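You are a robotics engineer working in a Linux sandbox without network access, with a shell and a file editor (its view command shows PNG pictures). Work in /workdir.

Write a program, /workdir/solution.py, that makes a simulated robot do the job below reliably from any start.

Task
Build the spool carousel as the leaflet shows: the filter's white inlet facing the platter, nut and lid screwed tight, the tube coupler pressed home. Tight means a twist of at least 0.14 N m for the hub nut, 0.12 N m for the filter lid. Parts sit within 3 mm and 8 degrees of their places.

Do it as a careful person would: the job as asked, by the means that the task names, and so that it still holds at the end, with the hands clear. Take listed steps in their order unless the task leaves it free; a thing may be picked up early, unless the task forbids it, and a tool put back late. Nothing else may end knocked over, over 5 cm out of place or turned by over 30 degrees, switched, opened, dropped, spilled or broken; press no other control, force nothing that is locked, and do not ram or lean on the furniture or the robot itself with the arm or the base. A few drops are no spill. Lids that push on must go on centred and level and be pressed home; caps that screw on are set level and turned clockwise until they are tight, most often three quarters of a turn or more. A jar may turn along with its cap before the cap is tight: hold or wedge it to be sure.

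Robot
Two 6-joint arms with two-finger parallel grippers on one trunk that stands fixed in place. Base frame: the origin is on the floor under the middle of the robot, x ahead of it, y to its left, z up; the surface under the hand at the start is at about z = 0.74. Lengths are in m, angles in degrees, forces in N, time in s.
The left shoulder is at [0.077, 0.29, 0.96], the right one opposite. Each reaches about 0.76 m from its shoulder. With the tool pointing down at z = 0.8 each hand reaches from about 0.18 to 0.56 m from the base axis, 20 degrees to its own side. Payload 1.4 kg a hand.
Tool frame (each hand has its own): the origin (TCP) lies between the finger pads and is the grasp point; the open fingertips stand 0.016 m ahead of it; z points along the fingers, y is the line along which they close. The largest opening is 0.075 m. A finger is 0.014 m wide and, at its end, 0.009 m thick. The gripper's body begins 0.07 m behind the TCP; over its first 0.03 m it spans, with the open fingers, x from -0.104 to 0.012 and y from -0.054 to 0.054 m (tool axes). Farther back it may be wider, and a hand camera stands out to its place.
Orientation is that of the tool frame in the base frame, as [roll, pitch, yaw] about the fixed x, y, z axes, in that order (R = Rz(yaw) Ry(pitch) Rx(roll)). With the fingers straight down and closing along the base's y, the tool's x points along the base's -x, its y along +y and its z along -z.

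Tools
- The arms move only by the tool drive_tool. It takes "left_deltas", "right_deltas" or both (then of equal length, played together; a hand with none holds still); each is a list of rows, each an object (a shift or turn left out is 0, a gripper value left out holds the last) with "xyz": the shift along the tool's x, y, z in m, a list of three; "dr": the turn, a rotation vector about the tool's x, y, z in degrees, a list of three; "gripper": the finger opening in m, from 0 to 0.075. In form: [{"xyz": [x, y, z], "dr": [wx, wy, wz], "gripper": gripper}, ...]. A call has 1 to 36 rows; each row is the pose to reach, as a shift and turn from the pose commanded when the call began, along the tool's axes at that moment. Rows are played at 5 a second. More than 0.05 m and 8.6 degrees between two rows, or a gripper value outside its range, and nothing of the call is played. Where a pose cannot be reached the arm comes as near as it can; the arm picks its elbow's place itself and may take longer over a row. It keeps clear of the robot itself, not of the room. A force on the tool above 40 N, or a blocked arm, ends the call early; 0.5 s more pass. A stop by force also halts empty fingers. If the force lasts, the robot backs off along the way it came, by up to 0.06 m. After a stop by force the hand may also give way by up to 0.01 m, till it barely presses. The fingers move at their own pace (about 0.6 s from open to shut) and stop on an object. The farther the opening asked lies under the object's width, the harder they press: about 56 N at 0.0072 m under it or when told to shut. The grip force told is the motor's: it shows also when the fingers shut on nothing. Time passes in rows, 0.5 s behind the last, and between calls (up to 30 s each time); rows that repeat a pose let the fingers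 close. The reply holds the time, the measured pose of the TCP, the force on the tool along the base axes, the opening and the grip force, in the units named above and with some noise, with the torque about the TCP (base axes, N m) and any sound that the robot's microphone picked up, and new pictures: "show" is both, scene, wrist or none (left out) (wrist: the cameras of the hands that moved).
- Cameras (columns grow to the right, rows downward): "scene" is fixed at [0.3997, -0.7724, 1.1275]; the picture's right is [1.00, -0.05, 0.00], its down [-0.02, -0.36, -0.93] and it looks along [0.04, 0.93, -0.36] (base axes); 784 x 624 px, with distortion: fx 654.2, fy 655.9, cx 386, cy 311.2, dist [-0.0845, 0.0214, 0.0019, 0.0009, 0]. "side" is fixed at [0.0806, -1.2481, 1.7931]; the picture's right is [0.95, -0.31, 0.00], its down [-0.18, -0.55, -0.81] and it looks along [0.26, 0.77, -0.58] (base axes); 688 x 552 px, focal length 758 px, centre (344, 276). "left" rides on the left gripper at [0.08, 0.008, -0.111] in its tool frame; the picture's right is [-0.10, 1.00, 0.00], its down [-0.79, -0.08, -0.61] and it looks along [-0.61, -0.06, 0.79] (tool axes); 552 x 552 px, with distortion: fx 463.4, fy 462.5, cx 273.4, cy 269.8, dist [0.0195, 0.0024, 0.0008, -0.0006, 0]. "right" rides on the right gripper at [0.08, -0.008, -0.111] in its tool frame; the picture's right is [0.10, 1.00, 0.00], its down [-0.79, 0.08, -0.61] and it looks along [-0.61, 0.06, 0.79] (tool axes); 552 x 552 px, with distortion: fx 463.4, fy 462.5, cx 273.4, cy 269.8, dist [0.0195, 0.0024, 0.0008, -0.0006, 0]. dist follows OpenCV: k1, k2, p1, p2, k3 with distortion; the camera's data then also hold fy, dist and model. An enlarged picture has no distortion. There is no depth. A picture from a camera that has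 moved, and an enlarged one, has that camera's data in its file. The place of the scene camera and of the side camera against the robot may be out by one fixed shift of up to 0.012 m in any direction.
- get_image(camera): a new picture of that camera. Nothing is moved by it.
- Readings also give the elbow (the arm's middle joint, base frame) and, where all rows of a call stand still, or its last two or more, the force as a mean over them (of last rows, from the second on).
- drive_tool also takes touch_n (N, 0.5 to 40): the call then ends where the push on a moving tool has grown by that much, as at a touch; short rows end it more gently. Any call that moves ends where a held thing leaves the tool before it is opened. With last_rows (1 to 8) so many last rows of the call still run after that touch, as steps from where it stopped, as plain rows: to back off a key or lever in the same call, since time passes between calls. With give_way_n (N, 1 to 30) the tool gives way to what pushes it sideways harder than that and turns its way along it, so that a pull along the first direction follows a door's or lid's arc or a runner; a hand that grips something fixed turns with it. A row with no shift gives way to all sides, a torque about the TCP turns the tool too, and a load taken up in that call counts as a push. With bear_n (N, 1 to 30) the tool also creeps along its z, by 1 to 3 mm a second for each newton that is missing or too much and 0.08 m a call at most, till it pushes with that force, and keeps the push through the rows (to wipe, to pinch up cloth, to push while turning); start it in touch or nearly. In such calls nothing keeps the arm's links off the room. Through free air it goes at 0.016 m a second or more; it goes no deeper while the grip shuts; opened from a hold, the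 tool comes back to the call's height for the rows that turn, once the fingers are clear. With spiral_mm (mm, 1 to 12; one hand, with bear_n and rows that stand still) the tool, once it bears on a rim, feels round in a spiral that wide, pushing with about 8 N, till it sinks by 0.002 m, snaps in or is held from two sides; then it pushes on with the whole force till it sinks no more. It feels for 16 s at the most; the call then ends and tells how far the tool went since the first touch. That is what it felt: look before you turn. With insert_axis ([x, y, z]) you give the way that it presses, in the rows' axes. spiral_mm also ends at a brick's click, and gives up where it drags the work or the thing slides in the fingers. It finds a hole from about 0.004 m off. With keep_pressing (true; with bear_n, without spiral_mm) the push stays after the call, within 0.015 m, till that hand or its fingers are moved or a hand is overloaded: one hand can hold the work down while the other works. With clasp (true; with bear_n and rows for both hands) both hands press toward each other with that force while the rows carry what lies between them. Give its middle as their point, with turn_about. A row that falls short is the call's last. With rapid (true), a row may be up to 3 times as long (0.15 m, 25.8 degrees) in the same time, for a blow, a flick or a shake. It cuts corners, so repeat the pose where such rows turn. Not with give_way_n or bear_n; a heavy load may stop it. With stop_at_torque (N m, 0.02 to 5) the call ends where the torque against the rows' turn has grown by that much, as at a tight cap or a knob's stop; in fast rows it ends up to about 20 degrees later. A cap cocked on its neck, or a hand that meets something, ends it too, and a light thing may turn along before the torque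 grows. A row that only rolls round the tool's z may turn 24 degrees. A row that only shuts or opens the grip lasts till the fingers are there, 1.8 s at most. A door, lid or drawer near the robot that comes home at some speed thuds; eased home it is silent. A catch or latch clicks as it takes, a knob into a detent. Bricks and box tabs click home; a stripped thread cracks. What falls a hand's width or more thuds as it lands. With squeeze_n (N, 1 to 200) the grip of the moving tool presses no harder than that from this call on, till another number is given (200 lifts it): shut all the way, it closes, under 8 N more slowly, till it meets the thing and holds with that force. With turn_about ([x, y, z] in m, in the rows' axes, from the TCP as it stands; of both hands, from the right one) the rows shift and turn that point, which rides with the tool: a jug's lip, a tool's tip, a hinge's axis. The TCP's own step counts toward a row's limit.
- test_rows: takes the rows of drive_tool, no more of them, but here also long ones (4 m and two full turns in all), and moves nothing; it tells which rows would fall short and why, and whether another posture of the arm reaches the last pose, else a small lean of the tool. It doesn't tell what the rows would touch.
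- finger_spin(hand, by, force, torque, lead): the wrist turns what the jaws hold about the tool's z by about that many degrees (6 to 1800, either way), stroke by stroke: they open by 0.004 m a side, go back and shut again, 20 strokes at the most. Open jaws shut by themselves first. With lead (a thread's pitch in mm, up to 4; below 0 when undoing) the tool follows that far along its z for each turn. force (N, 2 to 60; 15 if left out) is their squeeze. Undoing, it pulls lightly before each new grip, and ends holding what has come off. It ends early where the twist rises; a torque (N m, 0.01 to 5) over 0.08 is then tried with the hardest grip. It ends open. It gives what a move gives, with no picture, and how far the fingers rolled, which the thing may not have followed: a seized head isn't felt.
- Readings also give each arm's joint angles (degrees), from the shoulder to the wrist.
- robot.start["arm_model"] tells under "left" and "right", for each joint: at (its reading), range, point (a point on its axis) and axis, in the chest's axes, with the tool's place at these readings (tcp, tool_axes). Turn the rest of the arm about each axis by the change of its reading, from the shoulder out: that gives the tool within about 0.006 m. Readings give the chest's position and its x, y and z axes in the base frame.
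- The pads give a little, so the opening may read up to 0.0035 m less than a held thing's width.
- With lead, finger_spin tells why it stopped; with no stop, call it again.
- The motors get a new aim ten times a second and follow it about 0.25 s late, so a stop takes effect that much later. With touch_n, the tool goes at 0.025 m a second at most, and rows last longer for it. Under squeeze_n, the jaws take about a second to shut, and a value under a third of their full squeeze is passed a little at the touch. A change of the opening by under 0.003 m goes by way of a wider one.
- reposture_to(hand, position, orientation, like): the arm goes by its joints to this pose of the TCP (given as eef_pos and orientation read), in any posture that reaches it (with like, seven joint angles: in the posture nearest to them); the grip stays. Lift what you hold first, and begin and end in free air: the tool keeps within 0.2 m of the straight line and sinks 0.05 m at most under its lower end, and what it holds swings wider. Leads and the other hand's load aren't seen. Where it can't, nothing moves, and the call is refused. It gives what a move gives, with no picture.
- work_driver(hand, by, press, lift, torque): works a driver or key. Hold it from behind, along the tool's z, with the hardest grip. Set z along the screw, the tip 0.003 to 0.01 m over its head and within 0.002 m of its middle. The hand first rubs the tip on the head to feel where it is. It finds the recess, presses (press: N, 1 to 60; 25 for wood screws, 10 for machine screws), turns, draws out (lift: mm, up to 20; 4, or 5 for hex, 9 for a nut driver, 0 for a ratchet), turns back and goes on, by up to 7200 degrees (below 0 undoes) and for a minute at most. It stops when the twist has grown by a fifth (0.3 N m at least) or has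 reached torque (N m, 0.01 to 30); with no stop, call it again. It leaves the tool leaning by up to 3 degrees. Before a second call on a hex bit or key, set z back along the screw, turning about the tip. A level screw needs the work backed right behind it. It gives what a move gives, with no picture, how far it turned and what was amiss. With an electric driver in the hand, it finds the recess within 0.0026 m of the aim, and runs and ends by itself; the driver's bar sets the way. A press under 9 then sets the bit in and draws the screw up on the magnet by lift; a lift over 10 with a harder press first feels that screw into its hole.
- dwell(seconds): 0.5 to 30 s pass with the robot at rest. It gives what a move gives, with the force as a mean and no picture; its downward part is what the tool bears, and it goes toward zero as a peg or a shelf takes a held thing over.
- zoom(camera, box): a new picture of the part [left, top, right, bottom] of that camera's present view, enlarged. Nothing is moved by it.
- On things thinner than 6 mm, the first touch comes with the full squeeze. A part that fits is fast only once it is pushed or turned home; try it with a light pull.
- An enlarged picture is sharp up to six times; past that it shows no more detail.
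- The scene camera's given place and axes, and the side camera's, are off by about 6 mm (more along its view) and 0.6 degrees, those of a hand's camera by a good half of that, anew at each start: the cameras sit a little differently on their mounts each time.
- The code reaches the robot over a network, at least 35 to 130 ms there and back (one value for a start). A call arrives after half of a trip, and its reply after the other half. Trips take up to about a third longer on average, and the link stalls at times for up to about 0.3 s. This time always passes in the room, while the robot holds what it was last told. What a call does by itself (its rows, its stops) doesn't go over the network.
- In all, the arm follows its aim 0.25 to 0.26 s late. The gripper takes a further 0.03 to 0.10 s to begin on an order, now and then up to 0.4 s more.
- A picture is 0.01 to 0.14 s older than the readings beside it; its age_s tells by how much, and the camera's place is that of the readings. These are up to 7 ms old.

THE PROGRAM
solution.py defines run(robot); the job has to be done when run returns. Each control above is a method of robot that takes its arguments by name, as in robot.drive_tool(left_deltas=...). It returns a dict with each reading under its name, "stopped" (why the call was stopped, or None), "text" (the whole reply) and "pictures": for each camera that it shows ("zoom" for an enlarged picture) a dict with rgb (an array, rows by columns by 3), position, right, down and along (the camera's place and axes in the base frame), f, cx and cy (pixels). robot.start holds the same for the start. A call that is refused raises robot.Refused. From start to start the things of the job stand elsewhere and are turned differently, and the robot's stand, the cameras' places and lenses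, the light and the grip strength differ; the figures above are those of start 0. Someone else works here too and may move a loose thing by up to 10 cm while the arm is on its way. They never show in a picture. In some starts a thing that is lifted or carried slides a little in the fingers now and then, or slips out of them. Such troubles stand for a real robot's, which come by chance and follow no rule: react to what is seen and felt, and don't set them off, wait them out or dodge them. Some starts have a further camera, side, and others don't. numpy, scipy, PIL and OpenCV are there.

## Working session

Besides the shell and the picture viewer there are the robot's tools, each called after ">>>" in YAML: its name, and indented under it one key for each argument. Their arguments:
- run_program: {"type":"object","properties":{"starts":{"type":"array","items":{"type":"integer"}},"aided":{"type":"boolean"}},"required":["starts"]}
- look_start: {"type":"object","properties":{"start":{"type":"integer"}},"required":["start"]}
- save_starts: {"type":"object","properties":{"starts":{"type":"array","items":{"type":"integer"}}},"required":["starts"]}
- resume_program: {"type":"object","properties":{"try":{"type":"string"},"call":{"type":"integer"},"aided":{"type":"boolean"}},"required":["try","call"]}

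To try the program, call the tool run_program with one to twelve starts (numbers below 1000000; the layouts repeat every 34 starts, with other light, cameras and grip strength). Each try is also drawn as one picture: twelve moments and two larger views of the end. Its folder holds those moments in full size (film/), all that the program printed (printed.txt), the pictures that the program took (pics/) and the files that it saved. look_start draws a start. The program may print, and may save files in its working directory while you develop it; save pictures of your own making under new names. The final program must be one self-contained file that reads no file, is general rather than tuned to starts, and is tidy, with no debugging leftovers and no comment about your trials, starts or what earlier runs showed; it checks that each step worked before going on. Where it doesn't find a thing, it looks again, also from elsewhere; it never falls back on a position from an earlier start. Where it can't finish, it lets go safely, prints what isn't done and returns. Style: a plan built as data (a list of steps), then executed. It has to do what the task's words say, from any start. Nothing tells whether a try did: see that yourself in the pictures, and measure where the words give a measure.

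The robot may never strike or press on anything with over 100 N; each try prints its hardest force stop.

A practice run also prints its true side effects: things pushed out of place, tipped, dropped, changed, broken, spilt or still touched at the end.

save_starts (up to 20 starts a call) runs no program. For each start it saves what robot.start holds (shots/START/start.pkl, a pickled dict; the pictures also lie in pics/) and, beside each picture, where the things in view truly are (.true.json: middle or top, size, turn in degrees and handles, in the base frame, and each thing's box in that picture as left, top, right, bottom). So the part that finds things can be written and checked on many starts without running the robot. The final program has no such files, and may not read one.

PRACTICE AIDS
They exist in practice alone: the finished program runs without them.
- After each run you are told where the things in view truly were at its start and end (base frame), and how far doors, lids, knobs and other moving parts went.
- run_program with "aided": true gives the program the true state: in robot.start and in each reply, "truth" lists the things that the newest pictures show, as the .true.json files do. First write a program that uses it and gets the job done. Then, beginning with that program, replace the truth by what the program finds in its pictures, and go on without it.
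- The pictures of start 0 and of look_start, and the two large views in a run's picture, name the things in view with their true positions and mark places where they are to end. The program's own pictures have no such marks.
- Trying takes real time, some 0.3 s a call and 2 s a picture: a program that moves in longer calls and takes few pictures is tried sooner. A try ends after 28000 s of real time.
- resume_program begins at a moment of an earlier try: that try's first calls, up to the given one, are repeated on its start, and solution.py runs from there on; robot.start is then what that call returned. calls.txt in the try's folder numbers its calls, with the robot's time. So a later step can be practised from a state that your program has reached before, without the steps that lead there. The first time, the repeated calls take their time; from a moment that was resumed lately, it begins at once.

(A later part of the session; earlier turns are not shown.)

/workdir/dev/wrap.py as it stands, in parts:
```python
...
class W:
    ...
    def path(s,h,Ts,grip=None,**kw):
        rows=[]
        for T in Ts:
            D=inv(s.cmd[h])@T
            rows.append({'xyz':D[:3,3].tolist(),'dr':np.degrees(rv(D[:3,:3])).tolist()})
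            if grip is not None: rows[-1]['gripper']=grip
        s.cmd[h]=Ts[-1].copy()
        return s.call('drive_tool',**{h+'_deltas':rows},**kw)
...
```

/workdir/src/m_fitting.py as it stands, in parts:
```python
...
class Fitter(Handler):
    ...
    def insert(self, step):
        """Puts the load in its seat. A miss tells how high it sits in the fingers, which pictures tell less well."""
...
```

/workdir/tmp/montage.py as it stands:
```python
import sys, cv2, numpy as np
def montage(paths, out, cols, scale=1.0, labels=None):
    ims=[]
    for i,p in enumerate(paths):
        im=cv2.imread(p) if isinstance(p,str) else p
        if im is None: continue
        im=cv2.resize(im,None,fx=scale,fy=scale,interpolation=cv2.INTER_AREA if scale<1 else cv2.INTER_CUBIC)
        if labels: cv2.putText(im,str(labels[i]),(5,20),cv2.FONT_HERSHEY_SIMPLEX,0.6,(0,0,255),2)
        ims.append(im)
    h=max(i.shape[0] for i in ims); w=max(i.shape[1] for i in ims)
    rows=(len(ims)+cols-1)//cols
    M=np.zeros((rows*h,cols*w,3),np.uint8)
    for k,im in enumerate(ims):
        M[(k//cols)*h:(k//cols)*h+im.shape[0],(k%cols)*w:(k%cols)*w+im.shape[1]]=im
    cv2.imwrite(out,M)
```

```bash
cd /workdir; cat src/l_screwing.py src/m_fitting.py src/n_plan.py
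```

```text
# ---------------------------------------------------------------------------------------------
# Screwing
# ---------------------------------------------------------------------------------------------

@dataclass(frozen=True)
class Thread:
    """length and pitch are in mm, twist is what counts as tight in N m, and play is how far,
    in degrees, the part that bears the thread can turn either way from its middle."""
    length: float
    pitch: float
    twist: float
    play: float = 0.0

    @property
    def angle(self):
        return 360 * self.length / self.pitch


class Winder:
    """Turns a load on its thread, in strokes between which the fingers open and go back. Angles are in degrees."""

    WRIST_FRICTION = 0.07
    GAP = 15 * MM

    def __init__(self, load, thread, T, room):
        self.load, self.thread, self.seat, self.angle = load, thread, T @ load.held, 0.0
        self.start = load.height(T) + 0.7 * MM + self.sunk
        angles = np.arange(-240, 241, 5)
        costs = effort(load.arm, np.array([self.tool(a) for a in angles]), room, load.width + self.GAP, thread.length * MM, 0)
        barred = angles[costs > min(costs[angles == 0][0] + 3, 12)]
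        self.ends = min(barred[barred > 0], default=245) - 5, max(barred[barred < 0], default=-245) + 5
        log('  range', self.ends, load.arm.q / DEG)  #DEV

    @property
    def sunk(self):
        return min(max(self.load.part.wound, 0) / self.thread.angle, 1) * self.thread.length * MM

    def tool(self, angle, height=0.0):
        return raised(self.seat, height) @ spin(angle * DEG) @ inv(self.load.held)

    def turn(self, by, force):
        """Turns clockwise (back, if `by` is negative) as far as the stroke goes. Gives the torque against that."""
        end = np.clip(self.angle - by, *sorted(self.ends))
        self.load.push([self.tool(a) for a in np.linspace(self.angle, end, int(abs(by) / 8.1) + 2)[1:]], force)
        self.load.feel()
        self.load.part.wound += self.angle - end
        self.angle = end
        log(f'  turn {self.load.part.wound:.0f} at {end:.0f}', self.load.arm.error(self.tool(end), self.load.held[:3, 3]) / MM, self.load.arm.reading('wrist_force'), self.load.arm.reading('torque'), sound(self.load.arm))  #DEV
        return self.load.arm.reading('torque')[2]

    def stroke(self, by, force):
        """Turns like `turn`, with a new grip first if the stroke is at its end."""
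        begin, end = self.ends[::int(np.sign(by))]
        if abs(self.angle - end) < 3:
            self.regrip(begin)
        return self.turn(by, force)

    def regrip(self, towards):
        """Takes a new grip, a whole number of lobes further round."""
        load, height = self.load, self.start - self.sunk
        arm, lobe = load.arm, load.part.shape.period / DEG
        back = np.trunc((towards - self.angle) / lobe) * lobe
        if back == 0:
            raise Trouble(f'there is no room to turn the {load.part.kind}')
        arm.grip(load.width + self.GAP)
        arm.follow([self.tool(self.angle + back * t, height + 4 * MM * t) for t in eased(abs(back) / 8)], hold=1)
        self.angle += back
        T = self.tool(self.angle, height)
        arm.descend(T, 2 * MM, PAD)
        log('  back', arm.error(T, PAD) / MM)  #DEV
        if abs(arm.error(T, PAD)[2]) < 4 * MM:
            arm.grip(0, squeeze_n=KINDS[load.part.kind].squeeze)
        log('  shut', f'{arm.width / MM:.1f}')  #DEV
        if abs(arm.width - load.width) > 3 * MM:
            raise Trouble(f'the fingers did not get hold of the {load.part.kind} again')

    def tighten(self):
        """Turns till the twist is well over what counts as tight, or stays over it. Tells whether it came to that."""
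        part, thread, torques = self.load.part, self.thread, [self.WRIST_FRICTION] * 8
        while part.wound < thread.angle + 720:
            twists = (np.array(torques[-8:]) - np.percentile(torques, 30)) / thread.twist
            if twists[-1] > 3 or twists[-2:].min() > 2 or twists.min() > 1.3:
                return True
            by, force = (3, 9) if twists[-1] > 0.65 else (40, 4) if part.wound < 0.85 * thread.angle else (8, 4)
            torques.append(self.stroke(by, force))
        return False

    def relax(self):
        """Eases off. Where there is play, turns back till no twist is left, and then to the middle of it."""
        for _ in range(8 if self.thread.play else 0):
            if self.turn(-3, 3) < 0.02:
                break
        self.turn(-self.thread.play, 0)

    def undo(self):
        part = self.load.part
        part.wound = min(part.wound, self.thread.angle)
        while part.wound > -60:
            self.stroke(-40, 0)


# ---------------------------------------------------------------------------------------------
# Fitting parts
# ---------------------------------------------------------------------------------------------

GIVE = 0.25 * MM
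ATTEMPTS = 12


@dataclass(frozen=True, eq=False)
class Step:
    """One part of the leaflet: it goes to `seat` in the frame of the part `onto`.

    entry and drop: how far above the seat, in mm, it begins to engage and the fingers let go of it;
    turns: it may be turned by multiples of so many degrees; press: how hard, at the most, it is pressed home, in N;
    snaps or thread: what makes it fast.
    """
    kind: str
    onto: str
    seat: np.ndarray
    entry: float
    drop: float = 0.0
    turns: int = 10
    press: float = 0.0
    snaps: bool = False
    thread: Thread = None


class Fitter(Handler):
    """Puts parts in their places on the base."""

    def __init__(self, robot, plan):
        super().__init__(robot, plan)
        self.plan, self.mishaps = plan, (Trouble, robot.Refused, ValueError)

    @property
    def left(self):
        """The steps that are still to be done."""
        return self.plan[len(self.built[1:]):]

    def seat(self, step):
        """The seat of a step's part, as things stand now."""
        return Seat(self.onto(step).pose @ step.seat, step.turns, step.entry * MM, step.drop * MM, 90 * bool(step.thread))

    def onto(self, step):
        return next(t for t in self.built if t.kind == step.onto)

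    # Lining up

    def sight_base(self, view, *enlarged):
        """Brings the base's pose up to date from pictures taken in one place; if it has been moved, it is looked for."""
        base = self.base
        others = in_the_way(view, base.shape, base.pose, self.besides(base))
        level = on_table(base.pose)
        spread = [3 * MM, 3 * MM, 0.8 * MM, 0.2 * DEG, 0.2 * DEG, 2 * DEG]
        fit = fit_edges([view], base.shape, level, spread, 2 * MM, others)
        if fit.share < 0.7:
            fits = [fit_edges([view], base.shape, slide(view, base.shape, level, 0.012, others)[0], spread, 3 * MM, others), fit]
            fit = max(fits, key=lambda fit: fit.share)
        show(view, f'base {fit.share:.2f}', [(base.shape, fit.pose, others)])  #DEV
        log('  base', f'{fit.share:.2f} {fit.seen:.0f}', step_text(fit.pose, base.pose), f'z {(fit.pose[2, 3] - TABLE) / MM:.1f}')  #DEV
        if fit.seen < 25:
            return
        if fit.share < 0.45:
            self.seek_base(self.working)
            raise Trouble('the base was not where it had been')
        if enlarged:
            wide = fit  #DEV
            fit = fit_edges([view, *enlarged], base.shape, fit.pose, spread, 0.6 * MM, others, level)
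            log('  close', f'{fit.share:.2f} {fit.seen:.0f}', step_text(fit.pose, wide.pose))  #DEV
        self.shift(base, fit.pose)

    def seek_base(self, arm):
        """Looks for the base, first from where the hand is and then from higher up."""
        base, load = self.base, self.load
        on_top = [(part.shape, inv(base.pose) @ part.pose) for part in self.built[1:]]
        for view in self.looks(arm, base.middle, 6, (0.3, 0.38), load):
            carried = [(load.part.shape, arm.pose @ load.held)] if load else []
            fit = find_base(view, lambda B: carried + [(shape, B @ local) for shape, local in on_top])
            if fit:
                log('  base found', f'{fit.share:.2f}', step_text(fit.pose, base.pose))  #DEV
                self.shift(base, on_table(fit.pose))
                return

    def line_up(self, step, turn):
        """Measures the load and its seat afresh. Gives the tool's pose that puts it in the seat."""
        load, onto = self.load, self.onto(step)
        arm, part = load.arm, load.part
        load.feel()
        wide, entry = arm.look(), raised(self.seat(step).pose, step.entry * MM)[:3, 3]
        view = arm.zoom((part.middle + entry) / 2, part.shape.size + np.linalg.norm(part.middle - entry) / 2 + 0.006)
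        self.sight_load(view)
        self.sight_base(wide, view)
        if onto is not self.base:
            spread = [1 * MM, 1 * MM, 0.2 * MM, 0.3 * DEG, 0.3 * DEG, 5 * DEG]
            fit = self.measure(arm, onto, spread=spread, reach=0.002, view=None if onto.shape.size > 0.05 else view)
            if fit:
                self.shift(onto, fit.pose)
        seat = self.seat(step).pose @ turn
        if step.turns == 10:
            seat = seat @ spin(heading(inv(seat) @ part.pose))
        return seat @ inv(load.held)

    # Putting in

    def insert(self, step):
        """Puts the load in its seat. A miss tells how high it sits in the fingers, which pictures tell less well."""
        load, entry = self.load, step.entry * MM
        arm = load.arm
        if step.drop and step.kind != 'ball':
            tips = apply(inv(load.held), FINGERTIPS)[:, 2].min() / MM
            step = replace(step, drop=step.drop + max(KINDS[step.kind].tips - tips, 0))
        turn = self.carry(self.seat(step))
        for _ in range(5):
            T = self.line_up(step, turn)
            arm.descend(raised(T, entry + 5 * MM), 1.2 * MM, load.held[:3, 3])
            log('  settled', arm.error(T, load.held[:3, 3]) / MM)  #DEV
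            T = self.line_up(step, turn)
            log('  before', arm.error(T, load.held[:3, 3]) / MM, 'q3 %.0f' % (arm.q[2] / DEG))  #DEV
            load.part.wound = 0
            self.lower(step, T)
            if self.fasten(step, T):
                return
            log('  MISS')  #DEV
            excess, sight = entry - 0.5 * MM - load.height(T), unit(arm.camera[:3, 3] - load.held[:3, 3])
            if abs(excess) < max(5 * MM, load.part.shape.height / 7):
                load.expected = load.held = shifted(load.held, 0.7 * excess * sight / max(arm.pose[2, :3] @ sight, 0.5))
                load.felt = True
            self.back_out(step, T)
        raise Misfit(f'the {step.kind} does not go in')

    def back_out(self, step, T):
        arm = self.load.arm
        arm.goal = arm.pose
        arm.glide(above(arm, arm.pose, step.entry * MM + 0.014 - self.load.height(T)), 0.008, hold=2, free=False, show=True)

    def sink(self, T, height, pace):
        """Lowers the load to some height above its seat. Tells whether it got there."""
        load = self.load
        load.arm.glide(raised(T, height), pace, hold=2, free=False)
        log(f'  sunk to {height / MM:.0f}:', load.arm.error(T, load.held[:3, 3]) / MM, load.arm.reading('wrist_force'), sound(load.arm))  #DEV
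        return load.height(T) < height + 2.5 * MM

    def lower(self, step, T):
        """Lowers the load slowly through the mouth of its seat and, if it goes in, the rest of the way."""
        first = step.entry - 8 if step.thread else step.entry / 2 if step.snaps else max(step.entry - 6, step.drop)
        if self.sink(T, first * MM, 0.003) and first > step.drop and not (step.thread or step.snaps):
            self.sink(T, step.drop * MM, 0.008)

    def fasten(self, step, T):
        """Brings a load that is in the mouth of its seat home. Tells whether it is far enough in to be let go."""
        load = self.load
        if step.thread:
            return self.screw(step.thread, T)
        if step.press:
            return self.press_home(step, T)
        if step.drop + 2.5 < load.height(T) / MM < step.entry - 4:
            self.press(T, 7)
            self.sink(T, step.drop * MM, 0.004)
        return load.height(T) < max(step.entry - 7, step.drop + (4.5 if step.kind == 'ball' else 2.5)) * MM

    def press_home(self, step, T):
        """Presses the load into its seat. While it sticks in the mouth of a deep one, it is rocked to and fro."""
        load = self.load
        for tilt in (0,) if step.snaps else (0, 3, -3, 6, -6):
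            if load.height(T) < max(step.entry - 1.5, 8) * MM:
                self.press(T @ load.held @ pose(rot(load.held[1, :3] * tilt * DEG)) @ inv(load.held), step.press)
                if load.part.fast or load.height(T) < step.entry / 3 * MM:
                    return True
        return False

    def press(self, T, force):
        """Presses the load down harder and harder, up to some force, till it is down or has snapped in. Then eases off."""
        load = self.load
        for push in range(3, int(force) + 1, 4):
            snapped = load.part.fast
            if load.height(T) < -5 * MM - push * GIVE:
                raise Misfit(f'nothing bears the {load.part.kind}')
            load.push([T], push)
            log('  press', push, load.arm.error(T, load.held[:3, 3]) / MM, load.arm.reading('wrist_force'), sound(load.arm))  #DEV
            if snapped or push > 7 and not load.part.fast and load.height(T) < -3 * MM:
                break
        load.push([T], 0)
        log('  eased', load.arm.error(T, load.held[:3, 3]) / MM)  #DEV

    def screw(self, thread, T):
        """Screws the load tight. If it jams early or never gets tight, it is screwed off again."""
        load = self.load
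        for force in (6, 3):
            load.push([T], force)
            log('  bear', force, load.arm.error(T, load.held[:3, 3]) / MM)  #DEV
        if load.height(T) > (thread.length + 3.5) * MM:
            return False
        try:
            winder = Winder(load, thread, T, self.room(load.arm, load.part))
            if winder.tighten() and load.part.wound > 0.6 * thread.angle:
                load.part.fast = True
                winder.relax()
            else:
                winder.undo()
        except self.mishaps:
            self.release()
            raise
        return load.part.fast

    # Checking

    def examine(self, step, part):
        """Looks for a part in its seat, if need be from several sides. Takes its pose and tells whether it is there."""
        arm = self.working if apart(self.working.pose, part.pose) < 0.08 else self.nearest_first(part.middle)[0]
        rises = [0] if part.kind == 'ball' else [0, 3, 7, 12]
        spread = [0.6 * MM, 0.6 * MM, (max(rises) + 0.1) * MM, 2 * DEG, 2 * DEG, 10 * DEG]
        part.pose = self.seated(step, part.pose)
        for view in self.looks(arm, part.middle, 3, (0.18, 0.22)):
            self.built.append(part)
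            try:
                self.sight_base(view)
            finally:
                self.built.remove(part)
            view = arm.zoom(part.middle + UP * 0.004, part.shape.size + 0.014)
            fit = self.measure(arm, part, [raised(part.pose, rise * MM) for rise in rises], spread, 0.002, view, 0.4)
            if fit:
                part.pose = raised(self.seated(step, fit.pose), fit.pose[2, 3] - part.pose[2, 3])
                return True
        return False

    def seated(self, step, T):
        """The pose of a step's part in its seat, turned as it is at T."""
        seat = self.seat(step).pose
        return seat @ spin(heading(inv(seat) @ T))

    def in_seat(self, step, part):
        """Tells whether a part is thought to be in its seat, the right way round, if not all the way down."""
        seat = self.seat(step).pose
        turn = wrap(heading(inv(seat) @ part.pose), step.turns * DEG)
        return part.wound > 0 or part.upright and apart(part.pose, seat) < 4 * MM and abs(turn) < 20 * DEG

    def inspect(self, step, part):
        """Checks that a part that has been let go is in its seat. Tells whether it is all the way down."""
        if not self.examine(step, part) and not part.fast:
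            self.lose(part)
            raise Trouble(f'the {part.kind} did not stay in its place')
        return part.fast or part.pose[2, 3] - self.seat(step).pose[2, 3] < (3.5 + step.drop / 2) * MM

    def refasten(self, step, part):
        """Takes hold of a part that is in its seat but not home, and brings it there."""
        self.seize(part, self.seat(step), *self.choose(part, self.seat(step), self.arms)[1:])
        T = self.seated(step, part.pose) @ inv(self.load.held)
        if not self.fasten(step, T):
            self.back_out(step, T)
            self.insert(step)

    # Carrying out a step

    def attempt(self, step):
        """Goes on with a step from wherever its part is: on the table, in the hand or already in its seat."""
        if not self.loose(step.kind):
            self.seek(step)
        part = next((t for t in self.loose(step.kind) if self.in_seat(step, t)), None)
        if self.load is None and part is None:
            self.fetch(step.kind, self.seat(step))
        if self.load and not self.load.part.fast:
            self.insert(step)
        elif self.load is None and not part.fast and (not self.inspect(step, part) or step.press or step.thread):
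            self.refasten(step, part)
        if self.load:
            part = self.load.part
            self.load.feel()
            self.release()
        if not self.inspect(step, part) or not self.in_seat(step, part):
            raise Trouble(f'the {part.kind} does not sit right')
        if step.snaps and not part.fast and len(self.tried) < 3:
            raise Trouble(f'the {part.kind} has not snapped in')
        part.pose = self.seated(step, part.pose)
        self.built.append(part)
        self.tried = []

    def seek(self, step):
        """Looks for a part that is missing: on the table, and then in its seat."""
        self.recover(step.kind, self.base.middle)
        if not self.loose(step.kind):
            part = Thing(step.kind, self.seat(step).pose)
            if not self.examine(step, part):
                raise Trouble(f'the {step.kind} is not to be seen')
            self.things.append(part)

    def recheck(self):
        """Looks whether the part that was fitted last still sits right; if not, its step is left to be done again."""
        if self.built[1:] and not self.built[-1].fast:
            part = self.built.pop()
            if self.inspect(self.left[0], part):
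                self.built.append(part)

    def regain(self, step, mishap):
        """Sets things right after a mishap, so that a step can be attempted again."""
        arm, load = self.working, self.load
        if arm is None:
            return
        arm.take(arm.robot.dwell(seconds=1.0))
        if load is None:
            self.withdraw(arm, self.top_at(arm.pose, 0.04))
        elif load.gone:
            self.release()
            in_seat = load.part.kind == step.kind and apart(load.part.pose, self.seat(step).pose) < 0.03
            if not (in_seat and self.examine(step, load.part)):
                self.lose(load.part)
        elif not load.part.fast and (isinstance(mishap, Misfit) or load.part.kind != step.kind):
            self.put_aside()
            self.recheck()

    def build(self):
        """Carries out the plan, step by step. After a mishap a step is attempted again, up to ATTEMPTS times."""
        mishap, failures = None, Counter()
        while self.left:
            step = self.left[0]
            try:
                if mishap:
                    self.regain(step, mishap)
                log('STEP', self.left[0].kind, 't', max(arm.reply['t'] for arm in self.arms))  #DEV
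                self.attempt(self.left[0])
                mishap = None
            except self.mishaps as error:
                log('TROUBLE', error if isinstance(error, Trouble) else traceback.format_exc())  #DEV
                mishap = error
                failures[step] += 1
                if failures[step] == ATTEMPTS:
                    raise

    def finish(self):
        """Sets down whatever is still held, and takes the hand away."""
        with suppress(*self.mishaps):
            if self.load and not self.load.gone and not self.load.part.fast:
                self.put_aside()
        with suppress(*self.mishaps):
            if self.load:
                self.release()
        with suppress(*self.mishaps):
            if self.working:
                self.park(self.working)


# ---------------------------------------------------------------------------------------------
# The plan
# ---------------------------------------------------------------------------------------------

PLAN = [
    Step('cage', 'base', at(z=6), entry=61),
    *[Step('ball', 'cage', at(turn=pocket) @ at(42), entry=4, drop=4) for pocket in range(0, 360, 60)],
    Step('platter', 'base', at(z=25), entry=42),
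    Step('adapter', 'platter', at(z=4), entry=22),
    Step('bearing', 'base', at(z=44), entry=23, drop=5.7),
    Step('washer', 'base', at(z=51), entry=16, drop=6.5),
    Step('nut', 'base', at(z=53), entry=14, thread=Thread(length=8, pitch=1.25, twist=0.14)),
    Step('post', 'base', at(120, 0, 6), entry=20, turns=90, press=11),
    Step('housing', 'base', at(120, 0, 72), entry=14, turns=360, press=11),
    Step('felt', 'housing', at(z=18), entry=20, drop=12),
    Step('lid', 'housing', at(z=32), entry=6, thread=Thread(length=3, pitch=1.5, twist=0.12, play=6)),
    Step('coupler', 'lid', at(z=6.7), entry=6, press=27, snaps=True),
]


def run(robot):
    fitter = Fitter(robot, PLAN)
    try:
        fitter.prepare()
        fitter.build()
    except fitter.mishaps as mishap:
        print(f'Stopped: {mishap}.')
    finally:
        fitter.finish()
    print('Not fitted: ' + ', '.join(step.kind for step in fitter.left) + '.' if fitter.left else 'The carousel is built.')
```

```bash
cd /workdir; cat dev/sum.sh dev/mm.py dev/pics.py dev/t6.py dev/build.py dev/ed.py; ls runs | tail -12; ls runs/029_start30 | head; ls runs/029_start30/film | head -20
```

```text
#!/bin/bash
# sum.sh RUN : troubles, misses and detours of each try
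for d in runs/$1_start*; do echo "== $d $(tail -1 $d/log.txt | cut -c1-40)"; awk '/STEP/{s=$3} /TROUBLE|MISS|VIA|CRASH|base found|Error| slid /{if($0!~/ slid /||0)print "  "s": "substr($0,1,130)}' $d/log.txt | head -${2:-14}; done
"""mm.py run:call[:pat] ... -> montage"""
import sys,glob,cv2;sys.path.insert(0,'/workdir/tmp')
from montage import montage
F=[]
for a in sys.argv[1:]:
    r,c,*p=a.split(':');r=r.replace('s','_start')
    for n in c.split(','): F+=sorted(glob.glob(f'/workdir/runs/{r}/dbg/{int(n):04d}*{p[0] if p else ""}*'))
I=[cv2.resize(cv2.imread(f),(552,552)) for f in F];n=len(I);c=2 if n<=4 else 3 if n<=9 else 4 if n<=16 else 6
montage(I,'/workdir/tmp/m.png',c,min(1,1400/552/c));print(n)
"""pics.py run a b [cols] : montage of the pictures in calls a..b"""
from lib import *
run=sys.argv[1].replace('s','_start');want=[int(x) for x in sys.argv[2].split(',')] if ',' in sys.argv[2] else range(*[int(x)+i for i,x in enumerate(sys.argv[2].split('-'))]);I=[];n=-1
for nm,kw,r in read(run,False):
    if not isinstance(r,dict): continue
    n+=1
    if n>max(want): break
    if n in want:
        for k,p in r['pictures'].items():
            im=cv2.resize(cv2.imdecode(p['rgb'],1)[:,:,::-1].copy(),(552,552));cv2.putText(im,f'{n} {k}',(5,25),0,.8,(255,0,255),2);I.append(im)
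n=len(I);c=2 if n<=4 else 3 if n<=9 and n!=8 else 4 if n<=16 else 6
montage(I,'/workdir/tmp/m.png',c,min(1,1400/552/c));print(n)
SIDE=True
_run=run
def run(robot):
    r=_R[0]=Rec(robot);r.scene=robot.start['pictures']['scene'];t0=time.time()
    try: _run(r)
    except Exception: log('CRASH',traceback.format_exc());print('CRASH',traceback.format_exc()[-300:])
    log('END real %.0f'%(time.time()-t0))
"""build.py [tail.py] : development build with a tail;  build.py final : the clean single file"""
import glob,sys,re
src=''.join(open(f).read() for f in sorted(glob.glob('/workdir/src/[a-y]_*.py')))
if sys.argv[1]=='final':
    out=''.join(l for l in src.splitlines(True) if '#DEV' not in l)
else:
    out=src+"\nimport sys,pickle,time\nsys.path.insert(0,'/workdir/dev')\nfrom harness import *\nnp.set_printoptions(precision=2,suppress=True,linewidth=190)\n"+open('/workdir/dev/tail.py').read()+open('/workdir/dev/'+sys.argv[1]).read()
open('/workdir/solution.py','w').write(out)
def edit(p,*pairs):
    p='/workdir/'+p;s=open(p).read()
    for a,b in pairs:
        assert s.count(a)==1,(p,a,s.count(a))
        s=s.replace(a,b)
    open(p,'w').write(s)
028_start19
028_start20
028_start21
028_start22
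029_start23
029_start24
029_start25
029_start26
029_start27
029_start28
029_start29
029_start30
calls.txt
dbg
film
film.png
fits.pkl
log.txt
pics
printed.txt
rec.pkl
rec1.pkl
00_0s.png
01_25s.png
02_60s.png
03_89s.png
04_144s.png
05_182s.png
06_216s.png
07_271s.png
08_336s.png
09_416s.png
10_519s.png
11_613s.png
```

```bash
cd /workdir; grep -n "STEP nut" -A12 runs/029_start30/log.txt | head -40 | cut -c1-330; grep -n "TROUBLE" runs/029_start27/log.txt | head -20; grep -n "STEP ball" -A22 runs/029_start27/log.txt | sed -n 60,130p | cut -c1-170
```

```text
274:[288] STEP nut t 545.4
275-[288] nut left 0.59 at 271 145 760 yaw -107 pitch -10 
276-[290] TROUBLE the left arm was stopped: stopped in row 17 (left hand): the arm was blocked (arm near the robot's body); the commanded pose is now the measured one
277:[292] STEP nut t 553.6
278-[292] nut left 0.59 at 271 145 760 yaw -107 pitch -10 
279-[294] TROUBLE the left arm was stopped: row 3 (row 3: the arm would meet the robot's body; short by 0.015 m and 0.0 degrees)
280:[296] STEP nut t 558.5
281-[296] nut left 0.59 at 271 145 760 yaw -107 pitch -10 
282-[298] TROUBLE the left arm was stopped: row 4 (row 4: the arm would meet the robot's body; short by 0.015 m and 1.0 degrees)
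283:[300] STEP nut t 563.7
284-[300] nut left 0.59 at 271 145 760 yaw -107 pitch -10 
285-[302] TROUBLE the left arm was stopped: row 4 (row 4: the arm would meet the robot's body; short by 0.015 m and 1.0 degrees)
286:[304] STEP nut t 569.1
287-[304] nut left 0.59 at 271 145 760 yaw -107 pitch -10 
288-[306] TROUBLE the left arm was stopped: row 4 (row 4: the arm would meet the robot's body; short by 0.016 m and 1.0 degrees)
289:[308] STEP nut t 574.5
290-[308] nut left 0.59 at 271 145 760 yaw -107 pitch -10 
291-[310] TROUBLE the left arm was stopped: row 4 (row 4: the arm would meet the robot's body; short by 0.016 m and 1.0 degrees)
292:[312] STEP nut t 580.0
293-[312] nut left 0.59 at 271 145 760 yaw -107 pitch -10 
294-[314] TROUBLE the left arm was stopped: row 4 (row 4: the arm would meet the robot's body; short by 0.016 m and 0.0 degrees)
295:[316] STEP nut t 585.5
296-[316] nut left 0.59 at 271 145 760 yaw -107 pitch -10 
297-[318] TROUBLE the left arm was stopped: row 4 (row 4: the arm would meet the robot's body; short by 0.016 m and 1.0 degrees)
298:[320] STEP nut t 590.7
299-[320] nut left 0.59 at 271 145 760 yaw -107 pitch -10 
300-[322] TROUBLE the left arm was stopped: row 4 (row 4: the arm would meet the robot's body; short by 0.017 m and 1.0 degrees)
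301:[324] STEP nut t 595.8
302-[324] nut left 0.59 at 271 145 760 yaw -107 pitch -10 
303-[326] TROUBLE the left arm was stopped: row 4 (row 4: the arm would meet the robot's body; short by 0.016 m and 1.0 degrees)
304:[328] STEP nut t 601.0
305-[328] nut left 0.59 at 271 145 760 yaw -107 pitch -10 
306-[330] TROUBLE the left arm was stopped: row 4 (row 4: the arm would meet the robot's body; short by 0.016 m and 1.0 degrees)
307:[332] STEP nut t 606.2
308-[332] nut left 0.59 at 271 145 760 yaw -107 pitch -10 
309-[334] TROUBLE the left arm was stopped: row 4 (row 4: the arm would meet the robot's body; short by 0.016 m and 0.0 degrees)
310-[335] END real 1019
123:[198] TROUBLE the ball did not stay in its place
200:[272] TROUBLE the ball does not go in
274:[366] TROUBLE the ball did not stay in its place
345:[437] TROUBLE the ball does not go in
423:[517] TROUBLE the ball does not go in
499:[597] TROUBLE the ball does not go in
577:[677] TROUBLE the ball does not go in
655:[756] TROUBLE the ball does not go in
733:[835] TROUBLE the ball does not go in
813:[914] TROUBLE the ball does not go in
892:[993] TROUBLE the ball does not go in
973:[1072] TROUBLE the ball does not go in
106-[122]   measure cage 0.81 0.99 886 (0.0 0.1 -0.1 | -0.0 0.0 0.0)
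107-[123]   settled [-0.16 -0.88  8.97]
108-[125]   held 0.49 27 (-1.0 -0.1 -0.9 | -0.0 0.0 0.0)
109-[125]   slid 0.88 26 (-1.0 -0.0 -2.2 | -0.1 3.1 -0.6)
110-[125]   base 0.96 145 (0.4 -0.7 -0.4 | -0.1 -0.0 -0.0) z -0.5
111-[125]   close 0.96 159 (-0.0 0.0 0.1 | -0.0 0.0 0.0)
112-[126]   measure cage 0.81 0.99 728 (0.0 -0.0 -0.0 | 0.0 0.0 0.0)
113-[126]   before [-0.49 -0.82  8.83] q3 79
114-[127]   sunk to 4: [ 0.96 -0.03  3.99] [ 2.7  3.9 -1.2] 
115-[129]   base 0.82 154 (-0.1 1.0 0.9 | 0.1 -0.1 0.0) z 0.4
116-[130]   measure ball 0.35 1.00 40 (0.2 2.5 -0.0 | -0.6 -0.3 -0.4)
--
124:[200] STEP ball t 481.8
125-[200] ball left 3.56 at 324 101 760 yaw -40 pitch -5 
126-[204]   measure ball 0.99 1.00 40 (1.7 3.5 -0.5 | -0.0 0.0 -1.6)
127-[204]   grasp 3.56 at 326 105 760 yaw -42 pitch -5
128-[207]   measure ball 0.88 1.00 40 (0.3 0.1 -0.3 | 0.0 0.0 -0.1)
129-[207]   grasp 3.56 at 326 105 760 yaw -42 pitch -5
130-[209]   down [-0.13  0.51 -0.37] q3 102
131-[210]   shut 17.2 22.6 [-0.11  0.81  0.1 ]
132-[211]   put 2.70 at 209 35 835 yaw -49 pitch -5
133-[213]   held 0.70 30 (0.6 1.3 -0.2 | -0.0 0.0 0.7)
134-[213]   slid 0.78 27 (2.0 1.0 -2.4 | -0.0 0.1 1.0)
135-[213]   base 0.82 173 (1.2 -2.4 0.6 | -0.0 -0.0 -0.4) z 0.3
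136-[213]   close 0.82 305 (0.1 0.0 0.1 | 0.1 0.0 -0.0)
137-[214]   measure cage 0.67 0.87 553 (0.5 -0.0 0.0 | 0.0 0.1 -8.6)
138-[219]   settled [-2.14 -1.47 15.41]
139-[221]   held 0.79 30 (0.0 1.4 0.1 | -0.0 -0.0 0.8)
140-[221]   slid 0.88 27 (2.3 0.9 -3.5 | -0.0 -2.0 0.8)
141-[221]   base 0.88 130 (1.5 -1.4 -1.2 | -0.2 -0.1 0.0) z -0.8
142-[221]   close 0.88 161 (0.0 0.0 0.1 | -0.0 0.1 -0.0)
143-[222]   measure cage 0.66 0.94 308 (-0.1 0.1 -0.0 | -0.1 0.0 -0.1)
144-[222]   before [-2.75 -1.71 13.49] q3 108
145-[223]   sunk to 4: [-7.61  4.2  12.19] [-3.9  2.6  5.2] 
146-[223]   MISS
--
208:[282] STEP ball t 589.4
209-[282] ball right 3.12 at 359 4 760 yaw 50 pitch 5 
210-[286]   measure ball 0.85 1.00 40 (1.2 3.8 -0.4 | 0.0 0.0 10.4)
211-[286]   grasp 3.13 at 359 11 760 yaw 50 pitch 5
212-[289]   measure ball 0.97 1.00 40 (-0.0 0.3 -0.3 | -0.0 0.0 6.0)
213-[289]   grasp 3.13 at 359 11 760 yaw 46 pitch 5
214-[294]   down [-0.93  0.23 -0.14] q3 78
215-[295]   shut 17.2 23.1 [-1.09  0.31  0.32]
216-[296]   put 1.85 at 216 38 836 yaw 52 pitch -5
217-[298]   held 0.80 27 (0.1 0.2 -0.6 | 0.0 0.0 0.1)
218-[298]   slid 0.83 27 (0.2 0.2 -0.7 | 0.0 -0.0 0.2)
219-[298]   base 0.88 170 (-1.2 1.2 -0.6 | 0.2 0.0 0.1) z -0.5
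220-[298]   close 0.85 280 (-0.0 0.0 0.0 | 0.0 -0.1 0.0)
221-[299]   measure cage 0.78 0.95 886 (0.0 0.1 0.1 | 0.2 0.1 0.1)
222-[304]   settled [-0.28 -0.77 16.94]
223-[306]   held 0.87 26 (0.1 0.2 -0.4 | 0.0 0.0 0.1)
224-[306]   base 0.92 152 (1.0 0.6 -0.9 | 0.1 -0.0 -0.1) z -1.3
225-[306]   close 0.92 173 (0.0 0.0 0.0 | 0.0 -0.0 0.0)
226-[307]   measure cage 0.63 0.96 750 (-0.3 -0.3 -0.0 | 0.0 -0.0 1.7)
227-[307]   before [ 0.13 -0.42 17.94] q3 84
228-[308]   sunk to 4: [-0.41 -1.24 17.51] [ 0.4 -0.7  8.1] 
229-[308]   MISS
230-[310]   held 0.86 28 (0.3 0.3 -0.1 | 0.0 -0.0 0.1)
--
275:[368] STEP ball t 744.7
276-[368] ball left 3.75 at 321 141 760 yaw 10 pitch -5 
277-[370]   measure ball 0.98 1.00 40 (1.0 4.2 -0.6 | 0.0 -0.0 7.4)
278-[370]   grasp 3.75 at 319 142 760 yaw 7 pitch -5
279-[373]   measure ball 0.96 1.00 40 (-0.0 -0.7 -0.3 | 0.0 -0.0 0.5)
280-[373]   grasp 3.75 at 319 141 760 yaw 8 pitch -5
281-[374]   down [-0.55  0.65  0.94] q3 113
282-[375]   shut 17.3 22.8 [-0.47  0.72  1.08]
283-[376]   put 2.21 at 209 36 836 yaw -49 pitch -5
284-[378]   held 0.82 28 (1.2 0.9 0.1 | 0.0 -0.1 0.3)
285-[378]   base 0.55 169 (1.9 -1.5 0.7 | -0.1 -0.1 -0.4) z 0.4
```

View /workdir/runs/029_start27/film.png

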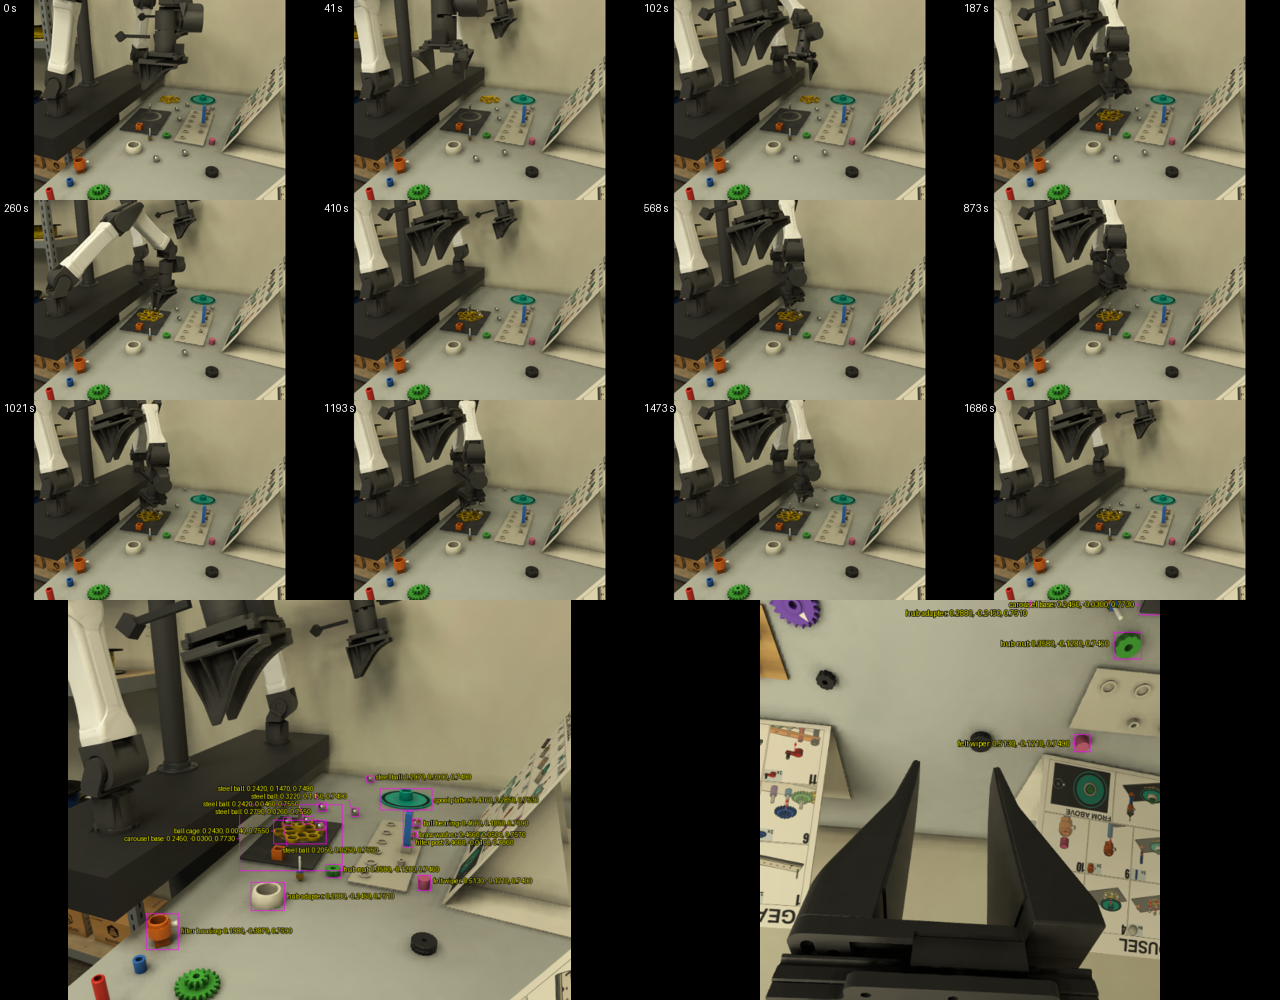

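```bash
cd /workdir; export OMP_NUM_THREADS=1; sed -n 48,123p runs/029_start27/log.txt | cut -c1-150 | grep -v "  close\|  base\| grasp" ; ls runs/029_start27/dbg | awk -F_ '$1>=126 && $1<=145' | tr '\n' ' '; python3 dev/mm.py 029s27:130,133,136,139,214,222:ball; python3 - <<'E'
import sys,glob,cv2;sys.path.insert(0,'/workdir/tmp')
from montage import montage
F=[f for f in sorted(glob.glob('/workdir/runs/029_start27/dbg/*')) if (126<=int(f.split('/')[-1][:4])<=145 and 'ball' in f) or (int(f.split('/')[-1][:4]) in (221,222) and 'base' not in f)]
I=[cv2.resize(cv2.imread(f),(552,552)) for f in F];montage(I,'/workdir/tmp/m.png',3,0.8);print(F)
E
```

```text
[64] ball left 2.09 at 357 170 760 yaw -20 pitch -5 
[66]   measure ball 0.96 1.00 40 (1.0 3.9 -0.6 | 0.0 -0.0 2.6)
[69]   measure ball 0.86 1.00 40 (1.4 1.7 -0.1 | 0.0 -0.0 0.1)
[70]   down [-0.16  0.64 -0.22] q3 103
[71]   shut 17.3 23.6 [-0.03  0.55  0.2 ]
[72]   put 1.05 at 280 10 836 yaw -28 pitch -5
[74]   held 0.59 27 (1.0 0.3 -0.5 | 0.0 0.0 0.1)
[74]   slid 0.80 26 (2.3 0.1 -2.5 | 0.1 -2.7 1.4)
[75]   measure cage 0.74 0.97 809 (-0.2 0.4 0.1 | 0.1 -0.1 0.1)
[79]   settled [0.16 0.24 9.19]
[81]   held 0.77 26 (0.2 0.1 0.1 | 0.0 -0.0 0.1)
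[81]   slid 1.00 28 (-0.9 0.5 2.5 | 0.1 -0.8 1.2)
[82]   measure cage 0.73 0.98 783 (-0.0 0.1 0.1 | 0.1 -0.0 -0.3)
[82]   before [-0.92  0.87 11.95] q3 89
[83]   sunk to 4: [-1.74  1.46  4.25] [-3.   2.4  0.3] 
[86]   measure ball 0.95 1.00 40 (0.1 -0.1 -0.0 | 0.4 0.0 2.9)
[86] STEP ball t 227.1
[86] ball right 2.14 at 365 -280 760 yaw 0 pitch -5 
[90]   measure ball 0.95 1.00 40 (1.6 2.6 -0.5 | -0.0 0.0 -1.4)
[93]   measure ball 0.99 1.00 40 (0.4 0.3 -0.1 | 0.0 0.0 0.0)
[94]   down [-0.09 -0.61  1.63] q3 107
[95]   shut 17.1 22.5 [-0.   -0.65  1.99]
[96]   put 0.29 at 252 43 838 yaw 62 pitch -5
[98]   held 0.71 28 (0.4 0.5 -0.4 | 0.0 -0.0 0.0)
[98]   slid 0.82 28 (0.6 0.5 -1.0 | 0.1 0.8 -0.7)
[99]   measure cage 0.86 0.99 703 (0.5 -0.6 0.1 | -0.1 -0.0 -0.8)
[104]   settled [ 0.75 -0.08 11.85]
[106]   held 0.99 27 (-0.0 -0.0 0.8 | 0.0 -0.1 -0.0)
[107]   measure cage 0.83 0.99 669 (-0.0 -0.0 -0.0 | -0.1 0.0 -0.1)
[107]   before [ 0.16 -0.62 13.25] q3 78
[108]   sunk to 4: [ 0.31 -0.13  4.34] [-0.2 -0.3  0.6] 
[111]   measure ball 0.60 1.00 40 (-0.7 -1.1 -0.0 | -0.3 -0.4 0.1)
[111] STEP ball t 267.6
[111] ball right 3.58 at 436 -224 760 yaw 10 pitch -0 
[113]   measure ball 0.90 1.00 40 (1.1 3.3 -0.7 | -0.0 -0.0 -10.9)
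[116]   measure ball 0.97 1.00 40 (0.6 0.4 -0.1 | 0.0 -0.0 0.1)
[117]   down [-0.21 -0.3  -0.06] q3 87
[118]   shut 17.4 23.2 [ 0.37 -0.28  0.7 ]
[119]   put 2.09 at 210 35 836 yaw 51 pitch -10
[121]   held 0.81 28 (-0.6 0.3 -1.6 | 0.0 -0.0 -0.1)
[122]   measure cage 0.81 0.99 886 (0.0 0.1 -0.1 | -0.0 0.0 0.0)
[123]   settled [-0.16 -0.88  8.97]
[125]   held 0.49 27 (-1.0 -0.1 -0.9 | -0.0 0.0 0.0)
[125]   slid 0.88 26 (-1.0 -0.0 -2.2 | -0.1 3.1 -0.6)
[126]   measure cage 0.81 0.99 728 (0.0 -0.0 -0.0 | 0.0 0.0 0.0)
[126]   before [-0.49 -0.82  8.83] q3 79
[127]   sunk to 4: [ 0.96 -0.03  3.99] [ 2.7  3.9 -1.2] 
[130]   measure ball 0.35 1.00 40 (0.2 2.5 -0.0 | -0.6 -0.3 -0.4)
[132]   measure ball 0.28 1.00 40 (0.2 0.8 -0.0 | 0.4 -0.2 0.0)
[134]   measure ball 0.39 1.00 23 (-0.5 -1.6 0.0 | -0.3 -0.0 -0.0)
[136]   measure ball 0.24 0.00 21 (1.7 0.7 0.0 | -0.2 -0.0 0.0)
[198] TROUBLE the ball did not stay in its place
0126_036_cage.jpg 0129_037_base.jpg 0130_038_ball.jpg 0131_039_base.jpg 0132_040_ball.jpg 0133_041_base.jpg 0134_042_ball.jpg 0135_043_base.jpg 0136_044_ball.jpg 2
['/workdir/runs/029_start27/dbg/0130_038_ball.jpg', '/workdir/runs/029_start27/dbg/0132_040_ball.jpg', '/workdir/runs/029_start27/dbg/0134_042_ball.jpg', '/workdir/runs/029_start27/dbg/0136_044_ball.jpg', '/workdir/runs/029_start27/dbg/0221_050_held.jpg', '/workdir/runs/029_start27/dbg/0222_052_cage.jpg']
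```

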